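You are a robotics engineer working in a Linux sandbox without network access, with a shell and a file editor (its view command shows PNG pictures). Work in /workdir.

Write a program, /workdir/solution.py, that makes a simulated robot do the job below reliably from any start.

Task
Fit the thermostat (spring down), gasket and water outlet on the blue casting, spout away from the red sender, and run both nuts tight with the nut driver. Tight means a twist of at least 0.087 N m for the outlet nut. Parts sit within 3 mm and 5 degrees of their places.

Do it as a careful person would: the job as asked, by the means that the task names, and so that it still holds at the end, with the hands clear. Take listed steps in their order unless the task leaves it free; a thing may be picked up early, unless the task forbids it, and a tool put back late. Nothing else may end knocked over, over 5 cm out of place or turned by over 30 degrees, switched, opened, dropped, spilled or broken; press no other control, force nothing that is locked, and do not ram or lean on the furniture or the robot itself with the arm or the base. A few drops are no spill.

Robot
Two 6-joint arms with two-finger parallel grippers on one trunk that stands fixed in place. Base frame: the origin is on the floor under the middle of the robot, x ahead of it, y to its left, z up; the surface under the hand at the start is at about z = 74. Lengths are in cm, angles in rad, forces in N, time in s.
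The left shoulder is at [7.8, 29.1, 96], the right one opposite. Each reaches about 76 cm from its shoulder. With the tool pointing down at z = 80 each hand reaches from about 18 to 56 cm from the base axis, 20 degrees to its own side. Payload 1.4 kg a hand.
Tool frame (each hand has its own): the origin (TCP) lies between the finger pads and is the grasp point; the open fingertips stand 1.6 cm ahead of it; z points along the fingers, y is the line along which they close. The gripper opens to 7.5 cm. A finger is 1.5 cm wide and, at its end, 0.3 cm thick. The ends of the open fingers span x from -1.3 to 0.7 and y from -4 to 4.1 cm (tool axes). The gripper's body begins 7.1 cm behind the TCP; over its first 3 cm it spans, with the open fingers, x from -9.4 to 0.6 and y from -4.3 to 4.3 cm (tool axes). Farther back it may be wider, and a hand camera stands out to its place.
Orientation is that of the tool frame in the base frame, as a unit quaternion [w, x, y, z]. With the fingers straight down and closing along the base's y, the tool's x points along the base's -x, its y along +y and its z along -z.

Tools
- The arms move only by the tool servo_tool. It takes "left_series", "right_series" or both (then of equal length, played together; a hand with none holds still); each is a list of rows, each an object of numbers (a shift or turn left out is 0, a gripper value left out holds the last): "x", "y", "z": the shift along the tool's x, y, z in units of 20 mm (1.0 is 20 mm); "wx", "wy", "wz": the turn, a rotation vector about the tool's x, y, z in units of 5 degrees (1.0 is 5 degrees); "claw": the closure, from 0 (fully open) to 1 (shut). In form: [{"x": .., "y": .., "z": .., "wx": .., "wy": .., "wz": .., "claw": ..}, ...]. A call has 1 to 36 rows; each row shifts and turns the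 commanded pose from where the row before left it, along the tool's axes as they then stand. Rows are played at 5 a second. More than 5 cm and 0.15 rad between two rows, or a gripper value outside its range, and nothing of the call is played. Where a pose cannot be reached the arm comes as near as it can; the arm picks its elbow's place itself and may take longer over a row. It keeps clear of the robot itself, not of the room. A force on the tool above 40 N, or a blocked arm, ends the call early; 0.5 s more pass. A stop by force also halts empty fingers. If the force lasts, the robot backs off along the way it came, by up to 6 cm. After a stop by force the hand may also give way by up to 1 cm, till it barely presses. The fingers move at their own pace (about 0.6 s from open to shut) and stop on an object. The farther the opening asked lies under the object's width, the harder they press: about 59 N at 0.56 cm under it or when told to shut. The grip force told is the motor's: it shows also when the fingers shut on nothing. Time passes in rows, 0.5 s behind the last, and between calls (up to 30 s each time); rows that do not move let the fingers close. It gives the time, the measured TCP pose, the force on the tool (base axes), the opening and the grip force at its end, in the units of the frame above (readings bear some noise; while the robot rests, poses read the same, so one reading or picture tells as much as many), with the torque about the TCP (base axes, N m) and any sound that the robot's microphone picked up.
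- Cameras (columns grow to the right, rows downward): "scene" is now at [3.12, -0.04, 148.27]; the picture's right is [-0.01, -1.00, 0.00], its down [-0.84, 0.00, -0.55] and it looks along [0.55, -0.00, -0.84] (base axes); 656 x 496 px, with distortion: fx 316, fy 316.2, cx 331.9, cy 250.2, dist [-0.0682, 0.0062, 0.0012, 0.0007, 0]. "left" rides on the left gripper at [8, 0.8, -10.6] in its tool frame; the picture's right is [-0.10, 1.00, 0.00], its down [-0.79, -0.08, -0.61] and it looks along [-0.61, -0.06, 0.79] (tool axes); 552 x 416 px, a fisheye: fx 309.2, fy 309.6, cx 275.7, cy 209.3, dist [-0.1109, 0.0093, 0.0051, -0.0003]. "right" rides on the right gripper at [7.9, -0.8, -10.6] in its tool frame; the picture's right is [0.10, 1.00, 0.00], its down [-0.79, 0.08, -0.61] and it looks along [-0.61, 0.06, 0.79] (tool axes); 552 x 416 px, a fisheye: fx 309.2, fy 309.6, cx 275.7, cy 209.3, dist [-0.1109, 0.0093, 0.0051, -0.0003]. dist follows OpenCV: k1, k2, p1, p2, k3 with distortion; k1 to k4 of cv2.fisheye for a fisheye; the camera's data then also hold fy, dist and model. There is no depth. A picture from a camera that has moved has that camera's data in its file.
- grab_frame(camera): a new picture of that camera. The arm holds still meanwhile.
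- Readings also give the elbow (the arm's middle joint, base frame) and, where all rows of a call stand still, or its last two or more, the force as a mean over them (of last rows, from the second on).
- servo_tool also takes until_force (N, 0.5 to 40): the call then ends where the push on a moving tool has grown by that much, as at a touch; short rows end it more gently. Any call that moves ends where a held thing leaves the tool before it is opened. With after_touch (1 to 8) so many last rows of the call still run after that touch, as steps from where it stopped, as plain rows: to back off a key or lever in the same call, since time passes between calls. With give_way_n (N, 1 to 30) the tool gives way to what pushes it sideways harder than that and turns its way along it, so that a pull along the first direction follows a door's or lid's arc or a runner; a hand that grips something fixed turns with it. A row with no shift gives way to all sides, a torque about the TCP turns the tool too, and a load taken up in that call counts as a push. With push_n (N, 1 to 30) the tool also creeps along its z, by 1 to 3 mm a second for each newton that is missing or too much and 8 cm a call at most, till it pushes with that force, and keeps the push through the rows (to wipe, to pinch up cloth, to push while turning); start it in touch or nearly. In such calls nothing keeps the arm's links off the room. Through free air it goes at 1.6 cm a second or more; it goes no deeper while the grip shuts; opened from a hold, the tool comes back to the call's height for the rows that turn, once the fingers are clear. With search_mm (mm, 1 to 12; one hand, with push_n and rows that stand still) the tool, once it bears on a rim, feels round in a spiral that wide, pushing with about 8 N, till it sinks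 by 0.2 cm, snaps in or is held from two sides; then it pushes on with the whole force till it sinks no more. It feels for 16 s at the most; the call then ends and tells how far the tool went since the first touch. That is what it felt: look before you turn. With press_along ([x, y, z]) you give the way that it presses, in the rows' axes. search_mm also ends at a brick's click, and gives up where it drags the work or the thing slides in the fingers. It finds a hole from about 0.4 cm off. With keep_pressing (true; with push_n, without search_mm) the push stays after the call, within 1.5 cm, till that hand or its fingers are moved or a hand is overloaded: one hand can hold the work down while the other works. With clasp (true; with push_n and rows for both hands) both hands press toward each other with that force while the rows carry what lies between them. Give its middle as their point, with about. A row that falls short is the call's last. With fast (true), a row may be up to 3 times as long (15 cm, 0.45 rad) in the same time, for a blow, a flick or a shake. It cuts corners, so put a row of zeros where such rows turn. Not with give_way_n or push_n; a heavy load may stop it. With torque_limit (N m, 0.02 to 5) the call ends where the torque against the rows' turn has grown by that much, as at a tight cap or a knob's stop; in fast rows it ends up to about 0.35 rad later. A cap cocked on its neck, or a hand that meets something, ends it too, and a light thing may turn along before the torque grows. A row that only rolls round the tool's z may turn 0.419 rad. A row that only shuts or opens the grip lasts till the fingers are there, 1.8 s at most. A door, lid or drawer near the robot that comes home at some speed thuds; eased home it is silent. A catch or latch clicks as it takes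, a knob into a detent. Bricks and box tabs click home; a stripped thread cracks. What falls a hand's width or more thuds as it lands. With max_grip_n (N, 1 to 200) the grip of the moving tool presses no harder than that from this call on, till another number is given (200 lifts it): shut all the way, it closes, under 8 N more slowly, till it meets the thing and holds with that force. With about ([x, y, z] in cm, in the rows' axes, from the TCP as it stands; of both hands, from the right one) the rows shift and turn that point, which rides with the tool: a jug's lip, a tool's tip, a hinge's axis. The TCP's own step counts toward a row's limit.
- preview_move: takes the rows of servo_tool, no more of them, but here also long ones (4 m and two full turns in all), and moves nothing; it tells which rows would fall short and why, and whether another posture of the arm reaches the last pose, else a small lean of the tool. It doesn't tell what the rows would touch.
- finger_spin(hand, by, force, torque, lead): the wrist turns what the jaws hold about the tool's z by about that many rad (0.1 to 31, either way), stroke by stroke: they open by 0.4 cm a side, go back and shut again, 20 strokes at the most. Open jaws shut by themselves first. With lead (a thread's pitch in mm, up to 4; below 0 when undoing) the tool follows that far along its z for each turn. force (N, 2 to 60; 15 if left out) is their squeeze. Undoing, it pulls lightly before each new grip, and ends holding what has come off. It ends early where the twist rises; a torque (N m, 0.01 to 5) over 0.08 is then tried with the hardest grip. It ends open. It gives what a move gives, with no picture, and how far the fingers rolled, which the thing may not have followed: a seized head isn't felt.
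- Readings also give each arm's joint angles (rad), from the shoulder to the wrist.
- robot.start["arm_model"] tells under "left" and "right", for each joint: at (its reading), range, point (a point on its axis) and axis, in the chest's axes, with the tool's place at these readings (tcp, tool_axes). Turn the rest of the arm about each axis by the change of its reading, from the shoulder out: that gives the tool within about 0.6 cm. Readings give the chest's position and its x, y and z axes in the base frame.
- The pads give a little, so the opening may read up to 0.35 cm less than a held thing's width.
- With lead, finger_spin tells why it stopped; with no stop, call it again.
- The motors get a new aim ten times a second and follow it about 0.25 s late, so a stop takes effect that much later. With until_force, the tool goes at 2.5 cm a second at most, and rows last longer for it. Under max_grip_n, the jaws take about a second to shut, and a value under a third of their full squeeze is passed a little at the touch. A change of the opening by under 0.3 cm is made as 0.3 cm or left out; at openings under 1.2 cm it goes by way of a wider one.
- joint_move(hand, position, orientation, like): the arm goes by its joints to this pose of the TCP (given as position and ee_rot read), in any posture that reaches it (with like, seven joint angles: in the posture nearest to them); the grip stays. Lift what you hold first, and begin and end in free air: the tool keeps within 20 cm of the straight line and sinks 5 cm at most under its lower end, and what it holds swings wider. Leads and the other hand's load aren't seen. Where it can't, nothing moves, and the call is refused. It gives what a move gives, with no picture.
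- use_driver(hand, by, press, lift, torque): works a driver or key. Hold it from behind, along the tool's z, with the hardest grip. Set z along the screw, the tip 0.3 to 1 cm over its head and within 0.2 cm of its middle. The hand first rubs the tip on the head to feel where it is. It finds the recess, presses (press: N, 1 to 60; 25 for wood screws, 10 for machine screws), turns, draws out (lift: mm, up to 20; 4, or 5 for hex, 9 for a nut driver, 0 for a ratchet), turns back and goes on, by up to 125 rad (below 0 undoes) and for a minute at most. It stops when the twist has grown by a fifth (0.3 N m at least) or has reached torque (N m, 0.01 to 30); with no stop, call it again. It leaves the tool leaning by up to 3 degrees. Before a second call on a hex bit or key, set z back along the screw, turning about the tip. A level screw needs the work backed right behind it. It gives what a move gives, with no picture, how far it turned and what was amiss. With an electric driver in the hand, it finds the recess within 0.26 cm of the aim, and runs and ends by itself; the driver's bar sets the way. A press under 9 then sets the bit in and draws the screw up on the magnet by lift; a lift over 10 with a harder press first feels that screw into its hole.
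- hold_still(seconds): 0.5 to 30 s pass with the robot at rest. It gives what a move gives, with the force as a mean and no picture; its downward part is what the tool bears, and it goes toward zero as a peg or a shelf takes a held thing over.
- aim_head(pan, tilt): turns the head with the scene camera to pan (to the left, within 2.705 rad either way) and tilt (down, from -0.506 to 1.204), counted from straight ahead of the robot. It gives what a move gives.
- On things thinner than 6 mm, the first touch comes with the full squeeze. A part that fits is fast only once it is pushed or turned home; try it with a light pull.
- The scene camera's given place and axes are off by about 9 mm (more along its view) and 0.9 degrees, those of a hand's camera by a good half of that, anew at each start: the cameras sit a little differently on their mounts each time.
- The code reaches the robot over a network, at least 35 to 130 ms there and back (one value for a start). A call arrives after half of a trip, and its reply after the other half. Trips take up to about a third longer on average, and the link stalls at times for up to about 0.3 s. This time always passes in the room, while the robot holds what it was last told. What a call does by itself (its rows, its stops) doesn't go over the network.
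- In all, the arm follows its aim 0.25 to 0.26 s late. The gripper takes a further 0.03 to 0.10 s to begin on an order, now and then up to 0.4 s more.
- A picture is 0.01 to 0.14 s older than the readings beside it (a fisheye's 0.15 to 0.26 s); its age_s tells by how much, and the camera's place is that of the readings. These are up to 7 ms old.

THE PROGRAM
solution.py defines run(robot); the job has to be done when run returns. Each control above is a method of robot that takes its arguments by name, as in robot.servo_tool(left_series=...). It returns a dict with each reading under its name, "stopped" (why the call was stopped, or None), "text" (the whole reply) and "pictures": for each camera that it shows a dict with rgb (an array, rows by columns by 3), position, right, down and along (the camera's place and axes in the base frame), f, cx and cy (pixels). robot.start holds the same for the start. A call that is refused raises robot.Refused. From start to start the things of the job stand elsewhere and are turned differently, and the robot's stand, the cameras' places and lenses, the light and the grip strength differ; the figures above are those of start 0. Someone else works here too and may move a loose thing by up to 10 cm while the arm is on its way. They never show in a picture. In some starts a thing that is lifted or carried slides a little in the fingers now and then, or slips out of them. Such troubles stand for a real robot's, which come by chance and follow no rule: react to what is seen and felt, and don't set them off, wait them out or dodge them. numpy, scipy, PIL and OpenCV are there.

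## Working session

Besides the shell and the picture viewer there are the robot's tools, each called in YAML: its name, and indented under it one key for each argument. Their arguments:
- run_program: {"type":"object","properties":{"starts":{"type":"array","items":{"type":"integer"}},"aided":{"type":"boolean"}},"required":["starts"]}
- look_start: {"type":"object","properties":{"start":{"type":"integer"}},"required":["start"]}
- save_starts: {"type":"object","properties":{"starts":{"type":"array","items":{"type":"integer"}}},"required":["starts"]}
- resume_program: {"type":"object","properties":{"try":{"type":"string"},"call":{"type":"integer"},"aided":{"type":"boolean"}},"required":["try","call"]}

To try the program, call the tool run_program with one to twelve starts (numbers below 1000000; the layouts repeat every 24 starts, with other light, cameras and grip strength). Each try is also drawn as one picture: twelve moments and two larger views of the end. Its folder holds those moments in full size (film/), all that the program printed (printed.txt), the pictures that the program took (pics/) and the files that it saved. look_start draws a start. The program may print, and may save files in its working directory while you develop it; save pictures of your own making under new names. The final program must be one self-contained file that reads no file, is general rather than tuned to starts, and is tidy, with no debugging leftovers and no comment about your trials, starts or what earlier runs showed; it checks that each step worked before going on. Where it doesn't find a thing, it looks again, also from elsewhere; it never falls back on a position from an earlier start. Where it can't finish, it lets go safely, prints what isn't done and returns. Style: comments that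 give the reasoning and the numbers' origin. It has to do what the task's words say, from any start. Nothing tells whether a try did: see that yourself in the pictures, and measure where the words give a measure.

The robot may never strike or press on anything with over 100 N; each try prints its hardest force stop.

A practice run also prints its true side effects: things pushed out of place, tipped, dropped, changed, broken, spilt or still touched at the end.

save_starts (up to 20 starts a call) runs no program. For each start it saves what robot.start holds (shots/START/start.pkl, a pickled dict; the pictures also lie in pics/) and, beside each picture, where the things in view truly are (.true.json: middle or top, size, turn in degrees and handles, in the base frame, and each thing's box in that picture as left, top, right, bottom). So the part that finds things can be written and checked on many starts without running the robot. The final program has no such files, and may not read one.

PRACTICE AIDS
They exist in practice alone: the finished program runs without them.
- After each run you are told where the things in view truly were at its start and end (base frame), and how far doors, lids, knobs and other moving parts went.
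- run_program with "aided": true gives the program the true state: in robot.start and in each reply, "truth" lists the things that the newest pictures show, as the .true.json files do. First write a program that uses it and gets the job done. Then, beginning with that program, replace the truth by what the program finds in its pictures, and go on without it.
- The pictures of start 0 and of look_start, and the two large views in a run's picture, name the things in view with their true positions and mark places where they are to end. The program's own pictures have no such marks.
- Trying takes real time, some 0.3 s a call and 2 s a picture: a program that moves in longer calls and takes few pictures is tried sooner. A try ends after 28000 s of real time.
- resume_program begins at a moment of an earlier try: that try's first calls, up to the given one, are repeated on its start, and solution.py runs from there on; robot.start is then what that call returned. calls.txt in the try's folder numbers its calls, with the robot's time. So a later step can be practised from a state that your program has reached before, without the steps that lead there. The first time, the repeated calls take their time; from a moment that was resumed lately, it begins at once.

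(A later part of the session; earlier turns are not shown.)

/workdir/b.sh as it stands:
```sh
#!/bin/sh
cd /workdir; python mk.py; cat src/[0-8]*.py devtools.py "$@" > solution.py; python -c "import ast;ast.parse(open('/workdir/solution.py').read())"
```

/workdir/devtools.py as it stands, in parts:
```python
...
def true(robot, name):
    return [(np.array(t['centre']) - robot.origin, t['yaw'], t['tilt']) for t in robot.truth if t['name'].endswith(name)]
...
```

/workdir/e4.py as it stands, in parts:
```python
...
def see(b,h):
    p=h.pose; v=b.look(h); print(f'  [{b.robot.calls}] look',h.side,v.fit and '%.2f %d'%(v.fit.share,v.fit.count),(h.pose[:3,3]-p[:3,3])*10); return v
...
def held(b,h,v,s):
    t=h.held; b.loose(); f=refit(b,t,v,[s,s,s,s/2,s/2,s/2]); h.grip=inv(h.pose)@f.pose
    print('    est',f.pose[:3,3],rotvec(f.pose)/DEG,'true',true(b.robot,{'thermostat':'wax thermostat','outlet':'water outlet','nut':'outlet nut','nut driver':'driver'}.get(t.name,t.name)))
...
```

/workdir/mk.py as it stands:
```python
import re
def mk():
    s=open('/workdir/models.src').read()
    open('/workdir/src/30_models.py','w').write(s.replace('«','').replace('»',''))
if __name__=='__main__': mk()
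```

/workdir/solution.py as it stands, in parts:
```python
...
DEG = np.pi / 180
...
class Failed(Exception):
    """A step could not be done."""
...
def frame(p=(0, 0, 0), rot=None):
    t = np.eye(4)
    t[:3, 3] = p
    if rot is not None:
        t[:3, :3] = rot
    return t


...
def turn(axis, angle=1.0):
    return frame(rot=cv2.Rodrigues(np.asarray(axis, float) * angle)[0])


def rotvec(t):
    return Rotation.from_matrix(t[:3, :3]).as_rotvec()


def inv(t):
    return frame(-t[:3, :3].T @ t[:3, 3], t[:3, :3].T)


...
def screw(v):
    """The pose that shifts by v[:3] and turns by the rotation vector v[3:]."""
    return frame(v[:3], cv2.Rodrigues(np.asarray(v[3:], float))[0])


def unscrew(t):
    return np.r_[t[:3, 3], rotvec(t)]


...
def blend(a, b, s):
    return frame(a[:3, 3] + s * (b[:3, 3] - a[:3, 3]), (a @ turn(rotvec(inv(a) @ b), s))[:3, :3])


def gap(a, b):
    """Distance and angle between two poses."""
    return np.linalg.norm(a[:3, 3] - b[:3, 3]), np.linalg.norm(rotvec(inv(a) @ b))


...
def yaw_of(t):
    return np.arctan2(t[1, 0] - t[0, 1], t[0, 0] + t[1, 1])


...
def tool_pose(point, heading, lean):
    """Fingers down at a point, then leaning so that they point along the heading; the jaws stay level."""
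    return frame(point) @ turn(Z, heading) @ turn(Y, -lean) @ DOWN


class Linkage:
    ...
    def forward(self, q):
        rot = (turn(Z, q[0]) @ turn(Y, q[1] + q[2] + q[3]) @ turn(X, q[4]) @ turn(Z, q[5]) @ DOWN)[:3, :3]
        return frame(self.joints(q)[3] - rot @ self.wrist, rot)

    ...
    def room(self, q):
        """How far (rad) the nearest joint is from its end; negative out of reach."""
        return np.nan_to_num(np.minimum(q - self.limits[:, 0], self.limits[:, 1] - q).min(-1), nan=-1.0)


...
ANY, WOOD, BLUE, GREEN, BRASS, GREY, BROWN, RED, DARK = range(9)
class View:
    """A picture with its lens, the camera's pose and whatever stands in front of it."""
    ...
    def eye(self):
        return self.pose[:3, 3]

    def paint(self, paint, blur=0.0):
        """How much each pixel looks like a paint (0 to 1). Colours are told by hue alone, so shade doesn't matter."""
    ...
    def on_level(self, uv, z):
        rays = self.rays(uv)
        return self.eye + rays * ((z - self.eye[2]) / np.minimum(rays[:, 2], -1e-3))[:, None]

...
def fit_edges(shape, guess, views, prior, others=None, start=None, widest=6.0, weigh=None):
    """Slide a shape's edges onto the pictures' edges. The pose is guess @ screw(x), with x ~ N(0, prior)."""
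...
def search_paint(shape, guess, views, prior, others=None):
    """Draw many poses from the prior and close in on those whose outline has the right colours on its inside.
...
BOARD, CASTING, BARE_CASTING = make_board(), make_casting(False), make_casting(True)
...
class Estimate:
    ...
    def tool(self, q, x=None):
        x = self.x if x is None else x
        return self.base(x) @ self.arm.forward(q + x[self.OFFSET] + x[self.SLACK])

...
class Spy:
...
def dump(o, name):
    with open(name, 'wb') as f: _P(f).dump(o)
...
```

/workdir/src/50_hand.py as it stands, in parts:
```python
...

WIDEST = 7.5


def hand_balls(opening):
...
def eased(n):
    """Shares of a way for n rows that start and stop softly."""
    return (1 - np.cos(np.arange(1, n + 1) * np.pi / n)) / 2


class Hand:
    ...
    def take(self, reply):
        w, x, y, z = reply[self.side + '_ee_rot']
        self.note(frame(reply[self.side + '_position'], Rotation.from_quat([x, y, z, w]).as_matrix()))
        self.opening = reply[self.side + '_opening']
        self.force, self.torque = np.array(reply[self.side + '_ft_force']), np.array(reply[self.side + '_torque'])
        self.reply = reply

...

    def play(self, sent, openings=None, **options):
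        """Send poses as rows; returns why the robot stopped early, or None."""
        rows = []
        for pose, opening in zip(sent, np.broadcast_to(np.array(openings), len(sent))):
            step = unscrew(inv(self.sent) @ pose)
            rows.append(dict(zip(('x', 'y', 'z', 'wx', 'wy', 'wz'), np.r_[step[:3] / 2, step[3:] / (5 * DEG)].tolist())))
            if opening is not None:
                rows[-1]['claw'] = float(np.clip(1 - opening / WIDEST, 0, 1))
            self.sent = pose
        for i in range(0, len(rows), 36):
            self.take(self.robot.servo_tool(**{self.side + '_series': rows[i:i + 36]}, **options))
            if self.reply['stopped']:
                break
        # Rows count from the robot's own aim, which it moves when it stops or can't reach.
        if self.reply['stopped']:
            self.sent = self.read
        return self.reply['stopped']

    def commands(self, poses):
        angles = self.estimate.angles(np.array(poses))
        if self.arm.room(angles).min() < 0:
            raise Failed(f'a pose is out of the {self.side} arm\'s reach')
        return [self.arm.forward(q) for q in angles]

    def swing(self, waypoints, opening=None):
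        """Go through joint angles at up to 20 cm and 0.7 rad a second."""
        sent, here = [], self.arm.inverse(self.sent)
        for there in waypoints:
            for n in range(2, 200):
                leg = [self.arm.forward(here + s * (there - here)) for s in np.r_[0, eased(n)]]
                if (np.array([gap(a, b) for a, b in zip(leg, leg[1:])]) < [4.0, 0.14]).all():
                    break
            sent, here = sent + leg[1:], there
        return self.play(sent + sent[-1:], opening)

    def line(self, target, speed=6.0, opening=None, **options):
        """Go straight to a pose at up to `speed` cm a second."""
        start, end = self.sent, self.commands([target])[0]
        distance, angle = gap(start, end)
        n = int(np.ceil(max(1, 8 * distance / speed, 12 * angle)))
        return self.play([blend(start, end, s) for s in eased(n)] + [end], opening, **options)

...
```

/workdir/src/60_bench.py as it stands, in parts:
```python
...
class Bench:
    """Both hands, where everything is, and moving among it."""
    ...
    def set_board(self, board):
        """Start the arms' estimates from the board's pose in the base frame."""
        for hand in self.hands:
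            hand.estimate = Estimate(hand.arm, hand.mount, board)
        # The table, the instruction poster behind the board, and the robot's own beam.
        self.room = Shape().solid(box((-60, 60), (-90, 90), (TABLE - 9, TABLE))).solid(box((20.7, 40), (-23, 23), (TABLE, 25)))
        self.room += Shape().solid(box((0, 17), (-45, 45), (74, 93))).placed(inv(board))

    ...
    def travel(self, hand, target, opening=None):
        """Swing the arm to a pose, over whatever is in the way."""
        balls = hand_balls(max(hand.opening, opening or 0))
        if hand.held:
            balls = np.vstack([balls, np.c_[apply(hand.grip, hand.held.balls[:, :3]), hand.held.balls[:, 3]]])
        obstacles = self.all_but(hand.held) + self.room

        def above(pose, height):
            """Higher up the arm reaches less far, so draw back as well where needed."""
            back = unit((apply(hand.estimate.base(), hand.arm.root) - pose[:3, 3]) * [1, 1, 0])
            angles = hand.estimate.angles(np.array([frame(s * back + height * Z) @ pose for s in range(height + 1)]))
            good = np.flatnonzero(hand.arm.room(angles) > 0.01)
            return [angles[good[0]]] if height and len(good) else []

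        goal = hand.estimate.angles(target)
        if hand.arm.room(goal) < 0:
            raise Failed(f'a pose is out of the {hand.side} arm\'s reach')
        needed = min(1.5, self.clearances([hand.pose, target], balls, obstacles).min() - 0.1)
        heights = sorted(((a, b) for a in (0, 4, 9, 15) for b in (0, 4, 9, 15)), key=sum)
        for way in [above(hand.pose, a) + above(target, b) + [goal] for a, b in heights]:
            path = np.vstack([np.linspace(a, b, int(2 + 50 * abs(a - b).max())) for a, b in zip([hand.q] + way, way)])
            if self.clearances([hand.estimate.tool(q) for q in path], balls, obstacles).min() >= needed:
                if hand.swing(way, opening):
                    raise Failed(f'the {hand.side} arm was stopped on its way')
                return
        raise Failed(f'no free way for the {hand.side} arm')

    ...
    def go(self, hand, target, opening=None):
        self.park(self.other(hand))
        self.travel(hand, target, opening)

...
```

View /workdir/v/a.png

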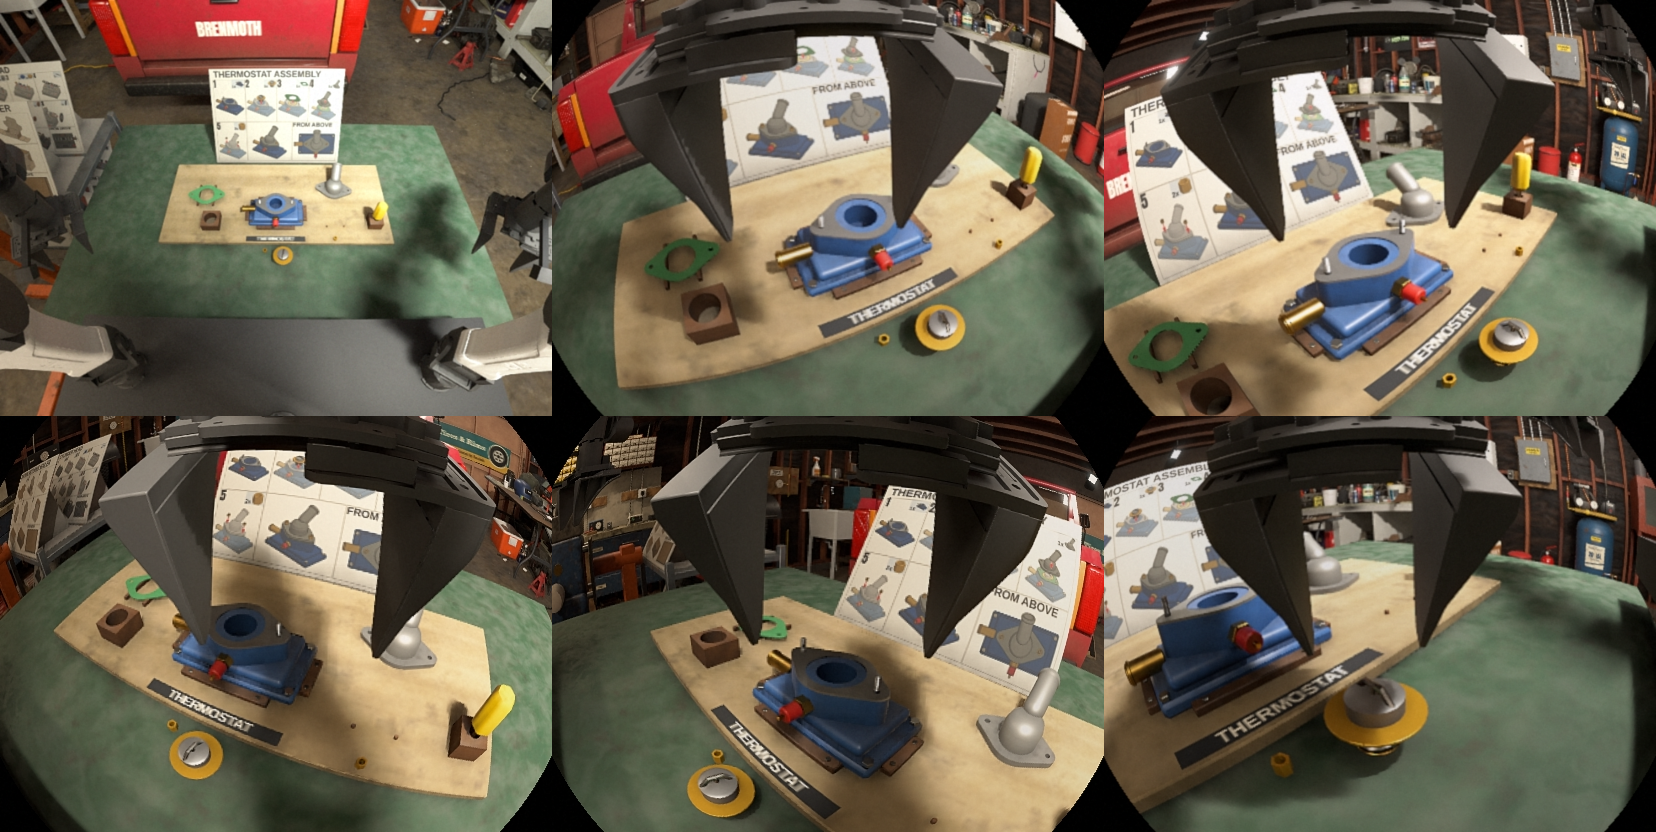

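```bash
cd /workdir && cat tab.py | head -30; python - <<'EOF'
import json,os,numpy as np
for d in range(24):
    th={}
    for c in('scene','left','right'):
        for t in json.load(open(f'shots/{d}/pics/000_{c}.true.json'))['things']:
            th[(t['name'],tuple(t['centre']))]=t
    th=list(th.values())
    g=[t for t in th if 'gasket' in t['name']][0]['centre']; o=np.r_[np.array(g[:2])-[6.5,22],81]
    s=f'{d:2d} o={o[:2]} '
    for n in('wax','water outlet','outlet nut'):
        for t in th:
            if n in t['name']: s+=f"| {n[-3:]} {(np.array(t['centre'])-o).round(1).tolist()} y{t['yaw']:.0f} t{t['tilt']} "
    print(s)
EOF
```

```text
import json,pickle,glob,os
for s in sorted(int(x) for x in os.listdir('shots')):
    th={}
    for c in ['scene','left','right']:
        for t in json.load(open(f'shots/{s}/pics/000_{c}.true.json'))['things']:
            th[(t['name'],tuple(t['centre']))]=t
    d=pickle.load(open(f'shots/{s}/start.pkl','rb'))
    print('--',s,d['left_position'],d['right_position'],d['head pan, tilt'])
    for k in sorted(th):
        t=th[k]; print('    %-24s'%t['name'],t['centre'],t['size'],t['yaw'],t['tilt'],t['foot_top_z'],{a:b for a,b in t.items() if a not in('name','centre','size','yaw','tilt','foot_top_z','box')} or '')
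 0 o=[54.5 12. ] | wax [-12.5, 2.5, -5.2] y-160 t0 | let [6.9, -20.0, -1.8] y-90 t0 | nut [-12.0, -16.1, -6.6] y-63 t0 | nut [-7.7, -27.0, -5.1] y66 t0 
 1 o=[49.5  2. ] | wax [-14.4, -2.3, -5.1] y-2 t55 | let [13.3, 3.7, -1.8] y-14 t0 | nut [-12.0, -23.1, -6.6] y-41 t0 | nut [-9.2, -26.9, -5.1] y-156 t0 
 2 o=[49.5  2. ] | wax [-14.3, -2.1, -5.2] y169 t0 | let [10.4, -18.4, -1.8] y-99 t0 | nut [-11.9, 3.0, -6.6] y54 t0 | nut [-8.7, -17.0, -5.1] y28 t0 
 3 o=[49.5  2. ] | wax [-11.3, 22.3, -5.2] y94 t0 | let [7.1, -22.7, -1.8] y71 t0 | nut [-11.8, 6.0, -6.6] y-149 t0 | nut [-11.3, 3.3, -6.6] y-157 t0 
 4 o=[54.5 12. ] | wax [-14.0, 23.3, -5.1] y43 t56 | let [2.0, -18.5, -1.8] y-19 t0 | nut [-11.0, 13.6, -6.5] y90 t90 
 5 o=[49.5  7. ] | wax [-12.3, 2.3, -5.2] y2 t0 | let [13.9, 0.9, -1.8] y174 t0 | nut [-9.5, 11.3, -5.1] y-30 t0 | nut [-9.7, -8.1, -5.1] y134 t0 
 6 o=[49.5  2. ] | wax [-5.3, 25.1, -3.7] y158 t0 | let [10.8, -20.6, -1.8] y-134 t0 | nut [-7.6, -24.1, -5.1] y-3 t0 | nut [-9.5, 4.3, -5.1] y93 t0 
 7 o=[49.5 -8. ] | wax [-3.6, 29.0, -3.7] y-142 t0 | let [11.3, -20.5, -1.8] y-46 t0 | nut [-12.9, 6.5, -6.6] y73 t0 | nut [-9.7, -10.2, -5.1] y36 t0 
 8 o=[49.5  7. ] | wax [-13.2, 18.8, -5.2] y-45 t0 | let [11.0, -18.4, -1.8] y87 t0 | nut [-7.2, -23.6, -5.1] y-29 t0 | nut [-13.9, 8.7, -6.6] y137 t0 
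 9 o=[49.5  2. ] | wax [-11.4, 6.2, -5.2] y-93 t0 | let [8.2, -17.4, -1.8] y66 t0 | nut [-10.5, -18.4, -6.5] y95 t90 | nut [-13.9, -13.1, -6.6] y-144 t0 
10 o=[49.5  7. ] | wax [-4.5, 24.4, -3.7] y119 t0 | let [8.7, -18.4, -1.8] y-118 t0 | nut [-13.7, -16.9, -6.6] y-171 t0 | nut [-8.3, -12.0, -5.1] y-2 t0 
11 o=[49.5 -8. ] | wax [-11.4, -10.9, -5.2] y-176 t0 | let [1.5, -18.7, -1.8] y153 t0 | nut [-9.1, -27.9, -5.1] y-81 t0 | nut [-8.8, -20.6, -5.1] y-26 t0 
12 o=[49.5  2. ] | wax [-14.3, 4.4, -5.2] y-57 t0 | let [5.2, -18.5, -1.8] y143 t0 | nut [-11.8, -8.9, -6.6] y80 t0 | nut [-12.5, -23.2, -6.6] y-21 t0 
13 o=[49.5  2. ] | wax [-12.5, 15.2, -5.2] y142 t0 | let [6.9, -20.0, -1.8] y-90 t0 | nut [-13.8, -18.5, -6.6] y-121 t0 | nut [-12.0, -8.1, -6.6] y-31 t0 
14 o=[49.5  2. ] | wax [-13.0, 17.9, -5.2] y-121 t0 | let [12.8, -15.1, -1.8] y164 t0 | nut [-11.8, 3.5, -6.6] y88 t0 | nut [-7.7, -25.9, -5.1] y62 t0 
15 o=[49.5  7. ] | wax [-6.2, 24.3, -3.7] y-140 t0 | let [11.5, -17.5, -1.8] y116 t0 | nut [-11.8, -24.9, -6.6] y-141 t0 | nut [-1.9, -23.7, -5.1] y-54 t0 
16 o=[49.5 -3. ] | wax [-14.5, 3.3, -5.2] y-89 t0 | let [13.0, -7.4, -1.8] y-81 t0 | nut [-11.8, -16.1, -6.6] y-133 t0 | nut [-4.9, -13.0, -5.1] y104 t0 
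17 o=[49.5 -3. ] | wax [-2.6, 24.3, -3.7] y104 t0 | let [8.3, -20.3, -1.8] y144 t0 | nut [-13.5, -21.3, -6.6] y104 t0 | nut [-10.9, 0.1, -6.6] y-25 t0 
18 o=[49.5  2. ] | wax [-13.6, -12.9, -5.1] y-135 t56 | let [12.3, -2.4, -1.8] y-72 t0 | nut [-5.5, -19.4, -5.1] y82 t0 | nut [-6.8, -23.2, -5.1] y94 t0 
19 o=[49.5  7. ] | wax [-14.4, 4.0, -5.2] y113 t0 | let [7.0, -22.7, -1.8] y40 t0 | nut [-11.1, 15.6, -6.6] y-70 t0 | nut [-3.3, -23.5, -5.1] y-25 t0 
20 o=[49.5 -3. ] | wax [-12.9, 13.5, -5.2] y115 t0 | let [4.1, -16.7, -1.8] y73 t0 | nut [-4.8, -11.3, -5.1] y-132 t0 | nut [-10.5, 1.8, -6.5] y91 t90 
21 o=[49.5  2. ] | wax [-14.4, 0.9, -5.2] y165 t0 | let [11.6, -16.3, -1.8] y-105 t0 | nut [-13.5, 8.2, -6.6] y-161 t0 | nut [-10.5, 10.8, -6.5] y90 t90 
22 o=[49.5 -8. ] | wax [-12.4, 7.4, -5.2] y88 t0 | let [13.4, -15.3, -1.8] y-21 t0 | nut [-14.2, 1.5, -6.6] y98 t0 | nut [-8.6, -1.8, -5.1] y-136 t0 
23 o=[49.5  2. ] | wax [-8.1, 18.6, -3.6] y-113 t7 | let [8.5, -19.7, -1.8] y127 t0 | nut [-9.9, -1.7, -5.1] y37 t0 | nut [-10.8, -5.5, -6.6] y-23 t0 
```

```bash
cd /workdir && python - <<'EOF'
import re
p='src/50_hand.py'; s=open(p).read()
old=s[s.index("    def play(self"):s.index("    def swing(self")]
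new='''    def play(self, sent, openings=None, **options):
        """Send poses as rows. If the robot stops them early, that is a failure."""
        rows = []
        for pose, opening in zip(sent, np.broadcast_to(np.array(openings), len(sent))):
            start = self.sent
            n = int(max(np.divide(gap(start, pose), [4.5, 0.14]))) + 1       # a row may take 5 cm and 0.15 rad
            for k in range(n):
                step = unscrew(inv(self.sent) @ blend(start, pose, (k + 1) / n))
                rows.append(dict(zip(('x', 'y', 'z', 'wx', 'wy', 'wz'), np.r_[step[:3] / 2, step[3:] / (5 * DEG)].tolist())))
                if opening is not None:
                    rows[-1]['claw'] = float(np.clip(1 - opening / WIDEST, 0, 1))
                self.sent = self.sent @ screw(step)
        for i in range(0, len(rows), 36):
            self.take(self.robot.servo_tool(**{self.side + '_series': rows[i:i + 36]}, **options))
            stopped = self.reply['stopped']
            if stopped:
                self.anchor()
                raise Failed(f'the {self.side} arm was stopped: {stopped}')

    def anchor(self):
        """Rows count from the robot's own aim, which is unknown after a stop. A joint move on the spot resets it."""
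        self.sent = self.read
        try:
            self.take(self.robot.joint_move(hand=self.side, position=self.reply[self.side + '_position'],
                                            orientation=self.reply[self.side + '_ee_rot']))
        except self.robot.Refused:
            pass

    def commands(self, poses, force=None):
        """What to send for these poses. A force (N) is exerted through the origin of the thing held."""
        angles = self.estimate.angles(np.array(poses))
        if self.arm.room(angles).min() < 0:
            raise Failed(f'a pose is out of the {self.side} arm\\'s reach')
        if force is not None:
            # The joints are springs, the wrist's much softer than the others: just aiming below a surface would
            # shove sideways as hard as down. So each joint is led by its own share of the load.
            for q, f in zip(angles, np.broadcast_to(force, (len(angles), 3))):
                tips = np.array([(self.estimate.tool(q + d) @ self.grip)[:3, 3] for d in np.eye(7, 6) * 1e-5])
                q += (tips[:6] - tips[6]) * 1e3 @ f / STIFFNESS
        return [self.arm.forward(q) for q in angles]

'''
s=s.replace(old,new)
s=s.replace("WIDEST = 7.5\n","WIDEST = 7.5\nSTIFFNESS = np.array([300, 290, 280, 16, 28, 15])      # N m per rad, from each joint's lag under a known load\n")
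s=s.replace("        return self.play(sent + sent[-1:], opening)","        self.play(sent + sent[-1:], opening)")
s=s.replace("        return self.play([blend(start, end, s) for s in eased(n)] + [end], opening, **options)","        self.play([blend(start, end, s) for s in eased(n)] + [end], opening, **options)")
open(p,'w').write(s)
p='src/60_bench.py'; s=open(p).read()
s=s.replace('''                if hand.swing(way, opening):
                    raise Failed(f'the {hand.side} arm was stopped on its way')
                return
''','''                return hand.swing(way, opening)
''')
open(p,'w').write(s)
EOF
grep -n "joint_move" runs/01[5-9]*/solution.py | head -5
cat > x.py <<'EOF'
def find_board(v):
    SC=BOARD+BARE_CASTING
    blue=v.paint(BLUE,2.0); n,lab,st,cen=cv2.connectedComponentsWithStats((blue>.5).astype(np.uint8))
    out=[]
    for i in range(1,n):
        p=v.on_level(cen[i],78.5)[0]; area=st[i,4]*(np.linalg.norm(p-v.eye)/v.focal[0])**2
        if 40<area<400 and 25<p[0]<75 and abs(p[1])<45:
            for yaw in (0,-.3,.3):
                g=frame(np.r_[p[:2]+[1.5,0],81])@turn(Z,yaw); x,s=search_paint(SC,g,[v],[2,2,.3,.01,.01,.12]); out.append((s,g@screw(x)))
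    s,g=max(out,key=lambda a:a[0])
    return s,fit_edges(SC,g,[v],[1,1,1,.02,.02,.03],widest=3)
def run(robot):
    robot=Spy(robot); b=Bench(robot)
    for h in b.hands: h.swing([h.rest])
    robot.aim_head(pan=0,tilt=1.0); v=View(robot.grab_frame(camera='scene')['pictures']['scene'])
    truth=robot.truth
    g=[t for t in robot.truth if 'gasket' in t['name']][0]['centre']; robot.origin=np.r_[np.array(g[:2])-[6.5,22],81]
    s,f=find_board(v); print('board',s,f.share,f.pose[:3,3]-robot.origin,rotvec(f.pose)/DEG)
    b.set_board(frame(np.r_[f.pose[:2,3],81])@turn(Z,yaw_of(f.pose))); v.pose=inv(f.pose)@v.told
    vs=[v]; tr=[truth]
    for h,s in zip(b.hands,(1,-1)):
        for p,hd,ln in(([-13,8*s,14],-20*s,5),([-13,22*s,12],0*s,0),([-4,12*s,12],-30*s,20)):
            b.go(h,tool_pose(p,hd*DEG,ln*DEG)); vs.append(see(b,h)); tr.append(robot.truth)
    for v in vs: v.rgb=v.rgb.astype(np.uint8); v.maps={}
    dump((b,vs,tr,robot.origin),'survey.pkl')
EOF
./b.sh e4.py x.py
```

```text
runs/016_start2/solution.py:1143:    h.take(h.robot.joint_move(hand=h.side,position=list(r[h.side+'_position']),orientation=list(r[h.side+'_ee_rot']),like=list(r[h.side+'_joint angles'])))
```

run_program:
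  starts: [0,1,2,3,4,5,6,7,8,9,10,11]
  aided: true

```text
start 0: the program crashed; ended at 21 s after 11 calls; force stops 0; side effects: none; picture: runs/023_start0/film.png
truly, at the start (base frame, cm): brass wax thermostat middle [42.0, 14.5, 75.8], turned -160.0 degrees; outlet gasket middle [61.0, 34.0, 76.4], turned -90.0 degrees; water outlet middle [61.4, -8.0, 79.2], turned -90.0 degrees; outlet nut middle [42.5, -4.1, 74.4], turned -63.0 degrees; outlet nut middle [46.8, -15.0, 75.9], turned 66.0 degrees; water jacket casting middle [53.7, 13.0, 79.0], turned -90.0 degrees; thermostat parts board middle [59.5, 12.0, 76.2], turned -90.0 degrees; stubby nut driver middle [51.0, -17.0, 80.4], turned -90.0 degrees
truly, at the end (base frame, cm): brass wax thermostat middle [42.0, 14.5, 75.8], turned -160.0 degrees; outlet gasket middle [61.0, 34.0, 76.4], turned -90.0 degrees; water outlet middle [61.4, -8.0, 79.2], turned -90.0 degrees; outlet nut middle [42.5, -4.1, 74.4], turned -63.0 degrees; outlet nut middle [46.8, -15.0, 75.9], turned 66.0 degrees; stubby nut driver middle [51.0, -17.0, 80.4], turned -90.0 degrees
board 0.48294777 0.8566688192595068 [ 0.66 -0.51  0.41] [-0.09 -0.51 -0.77]
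  [6] look left 0.82 1019 [ 7.51 -5.86  1.05]
  [8] look left 0.82 758 [ 1.63 -1.22  1.04]
  [10] look left 0.79 902 [-1.26 -0.08 -2.06]
Traceback (most recent call last):
  File "solution.py", line 1178, in run
    b.go(h,tool_pose(p,hd*DEG,ln*DEG)); vs.append(see(b,h)); tr.append(robot.truth)
    ~~~~^^^^^^^^^^^^^^^^^^^^^^^^^^^^^^
  File "solution.py", line 1014, in go
    self.travel(hand, target, opening)
    ~~~~~~~~~~~^^^^^^^^^^^^^^^^^^^^^^^
  File "solution.py", line 999, in travel
    raise Failed(f'a pose is out of the {hand.side} arm\'s reach')
<run_path>.Failed: a pose is out of the right arm's reach

start 1: the program ran to its end; ended at 36 s after 17 calls; force stops 0; side effects: none; picture: runs/023_start1/film.png
truly, at the start (base frame, cm): brass wax thermostat middle [35.1, -0.3, 75.9], turned -2.0 degrees; outlet gasket middle [56.0, 24.0, 76.4], turned -90.0 degrees; water outlet middle [62.8, 5.7, 79.2], turned -14.0 degrees; outlet nut middle [37.5, -21.1, 74.4], turned -41.0 degrees; outlet nut middle [40.3, -24.9, 75.9], turned -156.0 degrees; stubby nut driver middle [46.0, -27.0, 80.4], turned -90.0 degrees; water jacket casting middle [48.7, 3.0, 79.0], turned -90.0 degrees; thermostat parts board middle [54.5, 2.0, 76.2], turned -90.0 degrees
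truly, at the end (base frame, cm): brass wax thermostat middle [35.1, -0.3, 75.9], turned -2.0 degrees; outlet gasket middle [56.0, 24.0, 76.4], turned -90.0 degrees; water outlet middle [62.8, 5.7, 79.2], turned -14.0 degrees; outlet nut middle [37.5, -21.1, 74.4], turned -41.0 degrees; outlet nut middle [40.3, -24.9, 75.9], turned -156.0 degrees; stubby nut driver middle [46.0, -27.0, 80.4], turned -90.0 degrees; water jacket casting middle [48.7, 3.0, 79.0], turned -90.0 degrees; thermostat parts board middle [54.5, 2.0, 76.2], turned -90.0 degrees; thermostat leaflet middle [81.0, 2.0, 87.3], turned -90.0 degrees
board 0.49359247 0.8053981642342176 [ 0.63 -0.55 -0.24] [-0.35  0.32 -0.29]
  [6] look left 0.83 1013 [ 8.35 -2.87 -0.29]
  [8] look left 0.83 725 [ 1.36 -1.03  0.51]
  [10] look left 0.81 917 [-1.35  0.04 -0.76]
  [13] look right 0.87 839 [ 10.3  -16.08  -1.4 ]
  [15] look right 0.84 791 [ 0.59  1.82 -0.98]
  [17] look right 0.83 864 [-1.53 -0.44  0.35]

start 2: the program ran to its end; ended at 34 s after 17 calls; force stops 0; side effects: none; picture: runs/023_start2/film.png
truly, at the start (base frame, cm): brass wax thermostat middle [35.2, -0.1, 75.8], turned 169.0 degrees; outlet gasket middle [56.0, 24.0, 76.4], turned -90.0 degrees; water outlet middle [59.9, -16.4, 79.2], turned -99.0 degrees; outlet nut middle [37.6, 5.0, 74.4], turned 54.0 degrees; outlet nut middle [40.8, -15.0, 75.9], turned 28.0 degrees; stubby nut driver middle [46.0, -27.0, 80.4], turned -90.0 degrees; water jacket casting middle [48.7, 3.0, 79.0], turned -90.0 degrees; thermostat parts board middle [54.5, 2.0, 76.2], turned -90.0 degrees
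truly, at the end (base frame, cm): brass wax thermostat middle [35.2, -0.1, 75.8], turned 169.0 degrees; outlet gasket middle [56.0, 24.0, 76.4], turned -90.0 degrees; water outlet middle [59.9, -16.4, 79.2], turned -99.0 degrees; outlet nut middle [37.6, 5.0, 74.4], turned 54.0 degrees; outlet nut middle [40.8, -15.0, 75.9], turned 28.0 degrees; stubby nut driver middle [46.0, -27.0, 80.4], turned -90.0 degrees; water jacket casting middle [48.7, 3.0, 79.0], turned -90.0 degrees; thermostat parts board middle [54.5, 2.0, 76.2], turned -90.0 degrees; thermostat leaflet middle [81.0, 2.0, 87.3], turned -90.0 degrees
board 0.44112906 0.7525157293708048 [-0.29 -0.79 -0.81] [-0.41  0.77 -0.54]
  [6] look left 0.83 1008 [  0.58 -11.3    1.15]
  [8] look left 0.82 811 [1.02 1.41 0.46]
  [10] look left 0.80 930 [-0.73 -0.29 -1.44]
  [13] look right 0.85 925 [-2.58 -5.32 -0.08]
  [15] look right 0.83 803 [0.94 0.03 0.53]
  [17] look right 0.85 866 [-1.01 -0.58  0.46]

start 3: the program ran to its end; ended at 35 s after 17 calls; force stops 0; side effects: none; picture: runs/023_start3/film.png
truly, at the start (base frame, cm): brass wax thermostat middle [38.2, 24.3, 75.8], turned 94.0 degrees; outlet gasket middle [56.0, 24.0, 76.4], turned -90.0 degrees; water outlet middle [56.6, -20.7, 79.2], turned 71.0 degrees; outlet nut middle [37.7, 8.0, 74.4], turned -149.0 degrees; outlet nut middle [38.2, 5.3, 74.4], turned -157.0 degrees; water jacket casting middle [48.7, 3.0, 79.0], turned -90.0 degrees; stubby nut driver middle [46.0, -27.0, 80.4], turned -90.0 degrees; thermostat parts board middle [54.5, 2.0, 76.2], turned -90.0 degrees
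truly, at the end (base frame, cm): brass wax thermostat middle [38.2, 24.3, 75.8], turned 94.0 degrees; outlet gasket middle [56.0, 24.0, 76.4], turned -90.0 degrees; water outlet middle [56.6, -20.7, 79.2], turned 71.0 degrees; outlet nut middle [37.7, 8.0, 74.4], turned -149.0 degrees; outlet nut middle [38.2, 5.3, 74.4], turned -157.0 degrees; stubby nut driver middle [46.0, -27.0, 80.4], turned -90.0 degrees; water jacket casting middle [48.7, 3.0, 79.0], turned -90.0 degrees; thermostat parts board middle [54.5, 2.0, 76.2], turned -90.0 degrees; thermostat leaflet middle [81.0, 2.0, 87.3], turned -90.0 degrees
board 0.4241594 0.7652277327459138 [ 0.87 -0.87 -0.21] [-0.82 -0.07 -0.83]
  [6] look left 0.76 1025 [10.75 -9.07  0.57]
  [8] look left 0.75 778 [ 2.78 -1.43  0.75]
  [10] look left 0.74 934 [-0.91  0.22 -0.85]
  [13] look right 0.87 893 [ 9.75 -9.07 -1.15]
  [15] look right 0.84 751 [-2.56  0.33  0.82]
  [17] look right 0.83 852 [ 0.22 -1.73 -0.27]

start 4: the program crashed; ended at 23 s after 11 calls; force stops 0; side effects: none; picture: runs/023_start4/film.png
truly, at the start (base frame, cm): brass wax thermostat middle [40.5, 35.3, 75.9], turned 43.0 degrees; outlet gasket middle [61.0, 34.0, 76.4], turned -90.0 degrees; water outlet middle [56.5, -6.5, 79.2], turned -19.0 degrees; outlet nut middle [43.5, 25.6, 74.5], turned 90.0 degrees; stubby nut driver middle [51.0, -17.0, 80.4], turned -90.0 degrees; water jacket casting middle [53.7, 13.0, 79.0], turned -90.0 degrees; thermostat parts board middle [59.5, 12.0, 76.2], turned -90.0 degrees
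truly, at the end (base frame, cm): brass wax thermostat middle [40.5, 35.3, 75.9], turned 43.0 degrees; outlet gasket middle [61.0, 34.0, 76.4], turned -90.0 degrees; water outlet middle [56.5, -6.5, 79.2], turned -19.0 degrees; outlet nut middle [45.6, 16.8, 75.9], turned -9.0 degrees; outlet nut middle [43.5, 25.6, 74.5], turned 90.0 degrees; stubby nut driver middle [51.0, -17.0, 80.4], turned -90.0 degrees
board 0.4933377 0.8229560062244604 [ 0.22 -0.18 -0.4 ] [ 0.39  0.18 -0.19]
  [6] look left 0.84 1008 [ 4.59 -0.68  0.79]
  [8] look left 0.82 772 [ 0.3   0.22 -0.45]
  [10] look left 0.81 917 [-0.17  0.03  0.22]
Traceback (most recent call last):
  File "solution.py", line 1178, in run
    b.go(h,tool_pose(p,hd*DEG,ln*DEG)); vs.append(see(b,h)); tr.append(robot.truth)
    ~~~~^^^^^^^^^^^^^^^^^^^^^^^^^^^^^^
  File "solution.py", line 1014, in go
    self.travel(hand, target, opening)
    ~~~~~~~~~~~^^^^^^^^^^^^^^^^^^^^^^^
  File "solution.py", line 999, in travel
    raise Failed(f'a pose is out of the {hand.side} arm\'s reach')
<run_path>.Failed: a pose is out of the right arm's reach

start 5: the program ran to its end; ended at 33 s after 17 calls; force stops 0; side effects: none; picture: runs/023_start5/film.png
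truly, at the start (base frame, cm): brass wax thermostat middle [37.2, 9.3, 75.8], turned 2.0 degrees; outlet gasket middle [56.0, 29.0, 76.4], turned -90.0 degrees; water outlet middle [63.4, 7.9, 79.2], turned 174.0 degrees; outlet nut middle [40.0, 18.3, 75.9], turned -30.0 degrees; outlet nut middle [39.8, -1.1, 75.9], turned 134.0 degrees; stubby nut driver middle [46.0, -22.0, 80.4], turned -90.0 degrees; water jacket casting middle [48.7, 8.0, 79.0], turned -90.0 degrees; thermostat parts board middle [54.5, 7.0, 76.2], turned -90.0 degrees
truly, at the end (base frame, cm): brass wax thermostat middle [37.2, 9.3, 75.8], turned 2.0 degrees; outlet gasket middle [56.0, 29.0, 76.4], turned -90.0 degrees; water outlet middle [63.4, 7.9, 79.2], turned 174.0 degrees; outlet nut middle [40.0, 18.3, 75.9], turned -30.0 degrees; outlet nut middle [39.8, -1.1, 75.9], turned 134.0 degrees; stubby nut driver middle [46.0, -22.0, 80.4], turned -90.0 degrees; water jacket casting middle [48.7, 8.0, 79.0], turned -90.0 degrees; thermostat parts board middle [54.5, 7.0, 76.2], turned -90.0 degrees; thermostat leaflet middle [81.0, 7.0, 87.3], turned -90.0 degrees
board 0.25064775 0.6790273483218677 [ 0.42  1.06 -2.04] [-0.19  0.62 -0.4 ]
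  [6] look left 0.79 949 [ 6.99 15.94 -0.32]
  [8] look left 0.81 754 [ 1.65 -0.08  0.32]
  [10] look left 0.77 914 [-1.57  0.13  0.17]
  [13] look right 0.83 917 [ 4.1  14.17 -0.59]
  [15] look right 0.81 790 [-1.64  0.08  0.82]
  [17] look right 0.83 882 [-0.77 -1.21  0.64]

start 6: the program ran to its end; ended at 32 s after 17 calls; force stops 0; side effects: none; picture: runs/023_start6/film.png
truly, at the start (base frame, cm): brass wax thermostat middle [44.2, 27.1, 77.3], turned 158.0 degrees; outlet gasket middle [56.0, 24.0, 76.4], turned -90.0 degrees; water outlet middle [60.3, -18.6, 79.2], turned -134.0 degrees; outlet nut middle [41.9, -22.1, 75.9], turned -3.0 degrees; outlet nut middle [40.0, 6.3, 75.9], turned 93.0 degrees; stubby nut driver middle [46.0, -27.0, 80.4], turned -90.0 degrees
truly, at the end (base frame, cm): brass wax thermostat middle [44.2, 27.1, 77.3], turned 158.0 degrees; outlet gasket middle [56.0, 24.0, 76.4], turned -90.0 degrees; water outlet middle [60.3, -18.6, 79.2], turned -134.0 degrees; outlet nut middle [41.9, -22.1, 75.9], turned -3.0 degrees; outlet nut middle [40.0, 6.3, 75.9], turned 93.0 degrees; stubby nut driver middle [46.0, -27.0, 80.4], turned -90.0 degrees; water jacket casting middle [48.7, 3.0, 79.0], turned -90.0 degrees; thermostat parts board middle [54.5, 2.0, 76.2], turned -90.0 degrees; thermostat leaflet middle [81.0, 2.0, 87.3], turned -90.0 degrees
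board 0.47679293 0.7580792068599114 [0.22 1.69 0.05] [0.54 0.17 0.11]
  [6] look left 0.80 952 [ 2.94 12.2   1.94]
  [8] look left 0.80 706 [1.1  0.71 0.02]
  [10] look left 0.78 885 [-1.65  0.05 -0.22]
  [13] look right 0.80 875 [ 6.52  8.21 -2.01]
  [15] look right 0.79 729 [-0.07  0.11 -0.48]
  [17] look right 0.82 827 [ 0.03 -1.39  0.62]

start 7: the program ran to its end; ended at 34 s after 17 calls; force stops 0; side effects: none; picture: runs/023_start7/film.png
truly, at the start (base frame, cm): brass wax thermostat middle [45.9, 21.0, 77.3], turned -142.0 degrees; outlet gasket middle [56.0, 14.0, 76.4], turned -90.0 degrees; water outlet middle [60.8, -28.5, 79.2], turned -46.0 degrees; outlet nut middle [36.6, -1.5, 74.4], turned 73.0 degrees; outlet nut middle [39.8, -18.2, 75.9], turned 36.0 degrees; water jacket casting middle [48.6, -7.0, 79.0], turned -90.0 degrees; stubby nut driver middle [46.0, -37.0, 80.4], turned -90.0 degrees; thermostat parts board middle [54.5, -8.0, 76.2], turned -90.0 degrees
truly, at the end (base frame, cm): brass wax thermostat middle [45.9, 21.0, 77.3], turned -142.0 degrees; outlet gasket middle [56.0, 14.0, 76.4], turned -90.0 degrees; water outlet middle [60.8, -28.5, 79.2], turned -46.0 degrees; outlet nut middle [36.6, -1.5, 74.4], turned 73.0 degrees; outlet nut middle [39.8, -18.2, 75.9], turned 36.0 degrees; stubby nut driver middle [46.0, -37.0, 80.4], turned -90.0 degrees; water jacket casting middle [48.6, -7.0, 79.0], turned -90.0 degrees; thermostat parts board middle [54.5, -8.0, 76.2], turned -90.0 degrees; thermostat leaflet middle [81.0, -8.0, 87.3], turned -90.0 degrees
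board 0.43999296 0.7564448385281161 [-0.95 -0.72 -1.9 ] [-0.36  1.6  -0.34]
  [6] look left 0.79 1017 [-9.   -8.88 -0.01]
  [8] look left 0.77 717 [-0.54 -0.24  0.88]
  [10] look left 0.75 896 [-0.39 -0.33 -0.6 ]
  [13] look right 0.78 797 [ -8.67 -14.4   -0.75]
  [15] look right 0.77 732 [ 2.68  2.32 -0.79]
  [17] look right 0.79 827 [-0.49 -2.25  0.05]

start 8: the program ran to its end; ended at 33 s after 17 calls; force stops 0; side effects: none; picture: runs/023_start8/film.png
truly, at the start (base frame, cm): brass wax thermostat middle [36.3, 25.8, 75.8], turned -45.0 degrees; outlet gasket middle [56.0, 29.0, 76.4], turned -90.0 degrees; water outlet middle [60.5, -11.4, 79.2], turned 87.0 degrees; outlet nut middle [42.3, -16.6, 75.9], turned -29.0 degrees; outlet nut middle [35.6, 15.7, 74.4], turned 137.0 degrees; water jacket casting middle [48.7, 8.0, 79.0], turned -90.0 degrees; stubby nut driver middle [46.0, -22.0, 80.4], turned -90.0 degrees; thermostat parts board middle [54.5, 7.0, 76.2], turned -90.0 degrees
truly, at the end (base frame, cm): brass wax thermostat middle [36.3, 25.8, 75.8], turned -45.0 degrees; outlet gasket middle [56.0, 29.0, 76.4], turned -90.0 degrees; water outlet middle [60.5, -11.4, 79.2], turned 87.0 degrees; outlet nut middle [42.3, -16.6, 75.9], turned -29.0 degrees; outlet nut middle [35.6, 15.7, 74.4], turned 137.0 degrees; stubby nut driver middle [46.0, -22.0, 80.4], turned -90.0 degrees; water jacket casting middle [48.7, 8.0, 79.0], turned -90.0 degrees; thermostat parts board middle [54.5, 7.0, 76.2], turned -90.0 degrees; thermostat leaflet middle [81.0, 7.0, 87.3], turned -90.0 degrees
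board 0.38745114 0.7741459085945187 [-0.01 -0.35 -1.54] [-0.2  -0.26 -0.18]
  [6] look left 0.75 994 [ 3.72  3.73 -1.86]
  [8] look left 0.75 753 [-1.84 -2.2   1.32]
  [10] look left 0.74 915 [-0.95  1.13 -0.55]
  [13] look right 0.85 815 [ 6.03 -5.83 -1.63]
  [15] look right 0.85 688 [-0.14 -0.51  0.64]
  [17] look right 0.86 830 [-0.66 -0.69  0.58]

start 9: the program ran to its end; ended at 34 s after 17 calls; force stops 0; side effects: none; picture: runs/023_start9/film.png
truly, at the start (base frame, cm): brass wax thermostat middle [38.1, 8.2, 75.8], turned -93.0 degrees; outlet gasket middle [56.0, 24.0, 76.4], turned -90.0 degrees; water outlet middle [57.7, -15.4, 79.2], turned 66.0 degrees; outlet nut middle [39.0, -16.4, 74.5], turned 95.0 degrees; outlet nut middle [35.6, -11.1, 74.4], turned -144.0 degrees; stubby nut driver middle [46.0, -27.0, 80.4], turned -90.0 degrees; water jacket casting middle [48.7, 3.0, 79.0], turned -90.0 degrees; thermostat parts board middle [54.5, 2.0, 76.2], turned -90.0 degrees
truly, at the end (base frame, cm): brass wax thermostat middle [38.1, 8.2, 75.8], turned -93.0 degrees; outlet gasket middle [56.0, 24.0, 76.4], turned -90.0 degrees; water outlet middle [57.7, -15.4, 79.2], turned 66.0 degrees; outlet nut middle [39.0, -16.4, 74.5], turned 95.0 degrees; outlet nut middle [35.6, -11.1, 74.4], turned -144.0 degrees; stubby nut driver middle [46.0, -27.0, 80.4], turned -90.0 degrees; water jacket casting middle [48.7, 3.0, 79.0], turned -90.0 degrees; thermostat parts board middle [54.5, 2.0, 76.2], turned -90.0 degrees; thermostat leaflet middle [81.0, 2.0, 87.3], turned -90.0 degrees
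board 0.36021674 0.7756646519105297 [ 0.2  -0.31 -2.24] [ 0.99  0.19 -1.24]
  [6] look left 0.75 997 [ 2.1  -3.16 -0.83]
  [8] look left 0.74 679 [ 4.7  -0.73  1.66]
  [10] look left 0.71 891 [-0.69  1.21 -0.61]
  [13] look right 0.81 850 [ 2.67 -0.75  0.18]
  [15] look right 0.79 733 [-1.41 -0.8  -0.25]
  [17] look right 0.79 860 [-0.3  -1.06  0.3 ]

start 10: the program ran to its end; ended at 32 s after 17 calls; force stops 0; side effects: none; picture: runs/023_start10/film.png
truly, at the start (base frame, cm): brass wax thermostat middle [45.0, 31.4, 77.3], turned 119.0 degrees; outlet gasket middle [56.0, 29.0, 76.4], turned -90.0 degrees; water outlet middle [58.2, -11.4, 79.2], turned -118.0 degrees; outlet nut middle [35.8, -9.9, 74.4], turned -171.0 degrees; outlet nut middle [41.2, -5.0, 75.9], turned -2.0 degrees; water jacket casting middle [48.7, 8.0, 79.0], turned -90.0 degrees; stubby nut driver middle [46.0, -22.0, 80.4], turned -90.0 degrees; thermostat parts board middle [54.5, 7.0, 76.2], turned -90.0 degrees
truly, at the end (base frame, cm): brass wax thermostat middle [45.0, 31.4, 77.3], turned 119.0 degrees; outlet gasket middle [56.0, 29.0, 76.4], turned -90.0 degrees; water outlet middle [58.2, -11.4, 79.2], turned -118.0 degrees; outlet nut middle [35.8, -9.9, 74.4], turned -171.0 degrees; outlet nut middle [41.2, -5.0, 75.9], turned -2.0 degrees; stubby nut driver middle [46.0, -22.0, 80.4], turned -90.0 degrees; water jacket casting middle [48.7, 8.0, 79.0], turned -90.0 degrees; thermostat parts board middle [54.5, 7.0, 76.2], turned -90.0 degrees; thermostat leaflet middle [81.0, 5.3, 87.3], turned -89.0 degrees
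board 0.47742832 0.8074205470890844 [-0.78  0.74  0.9 ] [ 0.45  0.64 -1.15]
  [6] look left 0.82 973 [-4.85 11.42  1.11]
  [8] look left 0.82 759 [ 2.57 -0.72  0.2 ]
  [10] look left 0.79 923 [-0.54 -0.42 -0.85]
  [13] look right 0.83 832 [-5.41  2.43 -1.03]
  [15] look right 0.82 707 [-2.87 -0.28  0.81]
  [17] look right 0.84 863 [ 0.12 -1.35  0.92]

start 11: the program ran to its end; ended at 36 s after 17 calls; force stops 0; side effects: none; picture: runs/023_start11/film.png
truly, at the start (base frame, cm): brass wax thermostat middle [38.1, -18.9, 75.8], turned -176.0 degrees; outlet gasket middle [56.0, 14.0, 76.4], turned -90.0 degrees; water outlet middle [51.0, -26.7, 79.2], turned 153.0 degrees; outlet nut middle [40.4, -35.9, 75.9], turned -81.0 degrees; outlet nut middle [40.7, -28.6, 75.9], turned -26.0 degrees; water jacket casting middle [48.6, -7.0, 79.0], turned -90.0 degrees; stubby nut driver middle [46.0, -37.0, 80.4], turned -90.0 degrees; thermostat parts board middle [54.5, -8.0, 76.2], turned -90.0 degrees
truly, at the end (base frame, cm): brass wax thermostat middle [38.1, -18.9, 75.8], turned -176.0 degrees; outlet gasket middle [56.0, 14.0, 76.4], turned -90.0 degrees; water outlet middle [51.0, -26.7, 79.2], turned 153.0 degrees; outlet nut middle [40.4, -35.9, 75.9], turned -81.0 degrees; outlet nut middle [40.7, -28.6, 75.9], turned -26.0 degrees; stubby nut driver middle [46.0, -37.0, 80.4], turned -90.0 degrees; water jacket casting middle [48.6, -7.0, 79.0], turned -90.0 degrees; thermostat parts board middle [54.5, -8.0, 76.2], turned -90.0 degrees; thermostat leaflet middle [81.0, -8.0, 87.3], turned -90.0 degrees
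board 0.45606273 0.7153097156389466 [-0.75  0.33  0.16] [0.49 0.64 0.37]
  [6] look left 0.81 907 [-0.42 14.08 -3.16]
  [8] look left 0.81 747 [-0.2  -0.51  0.99]
  [10] look left 0.78 898 [-2.3  -0.36 -0.21]
  [13] look right 0.78 904 [-5.06  6.6   2.45]
  [15] look right 0.79 730 [-0.37 -0.19 -0.53]
  [17] look right 0.79 824 [-0.7  -1.23  0.29]
```

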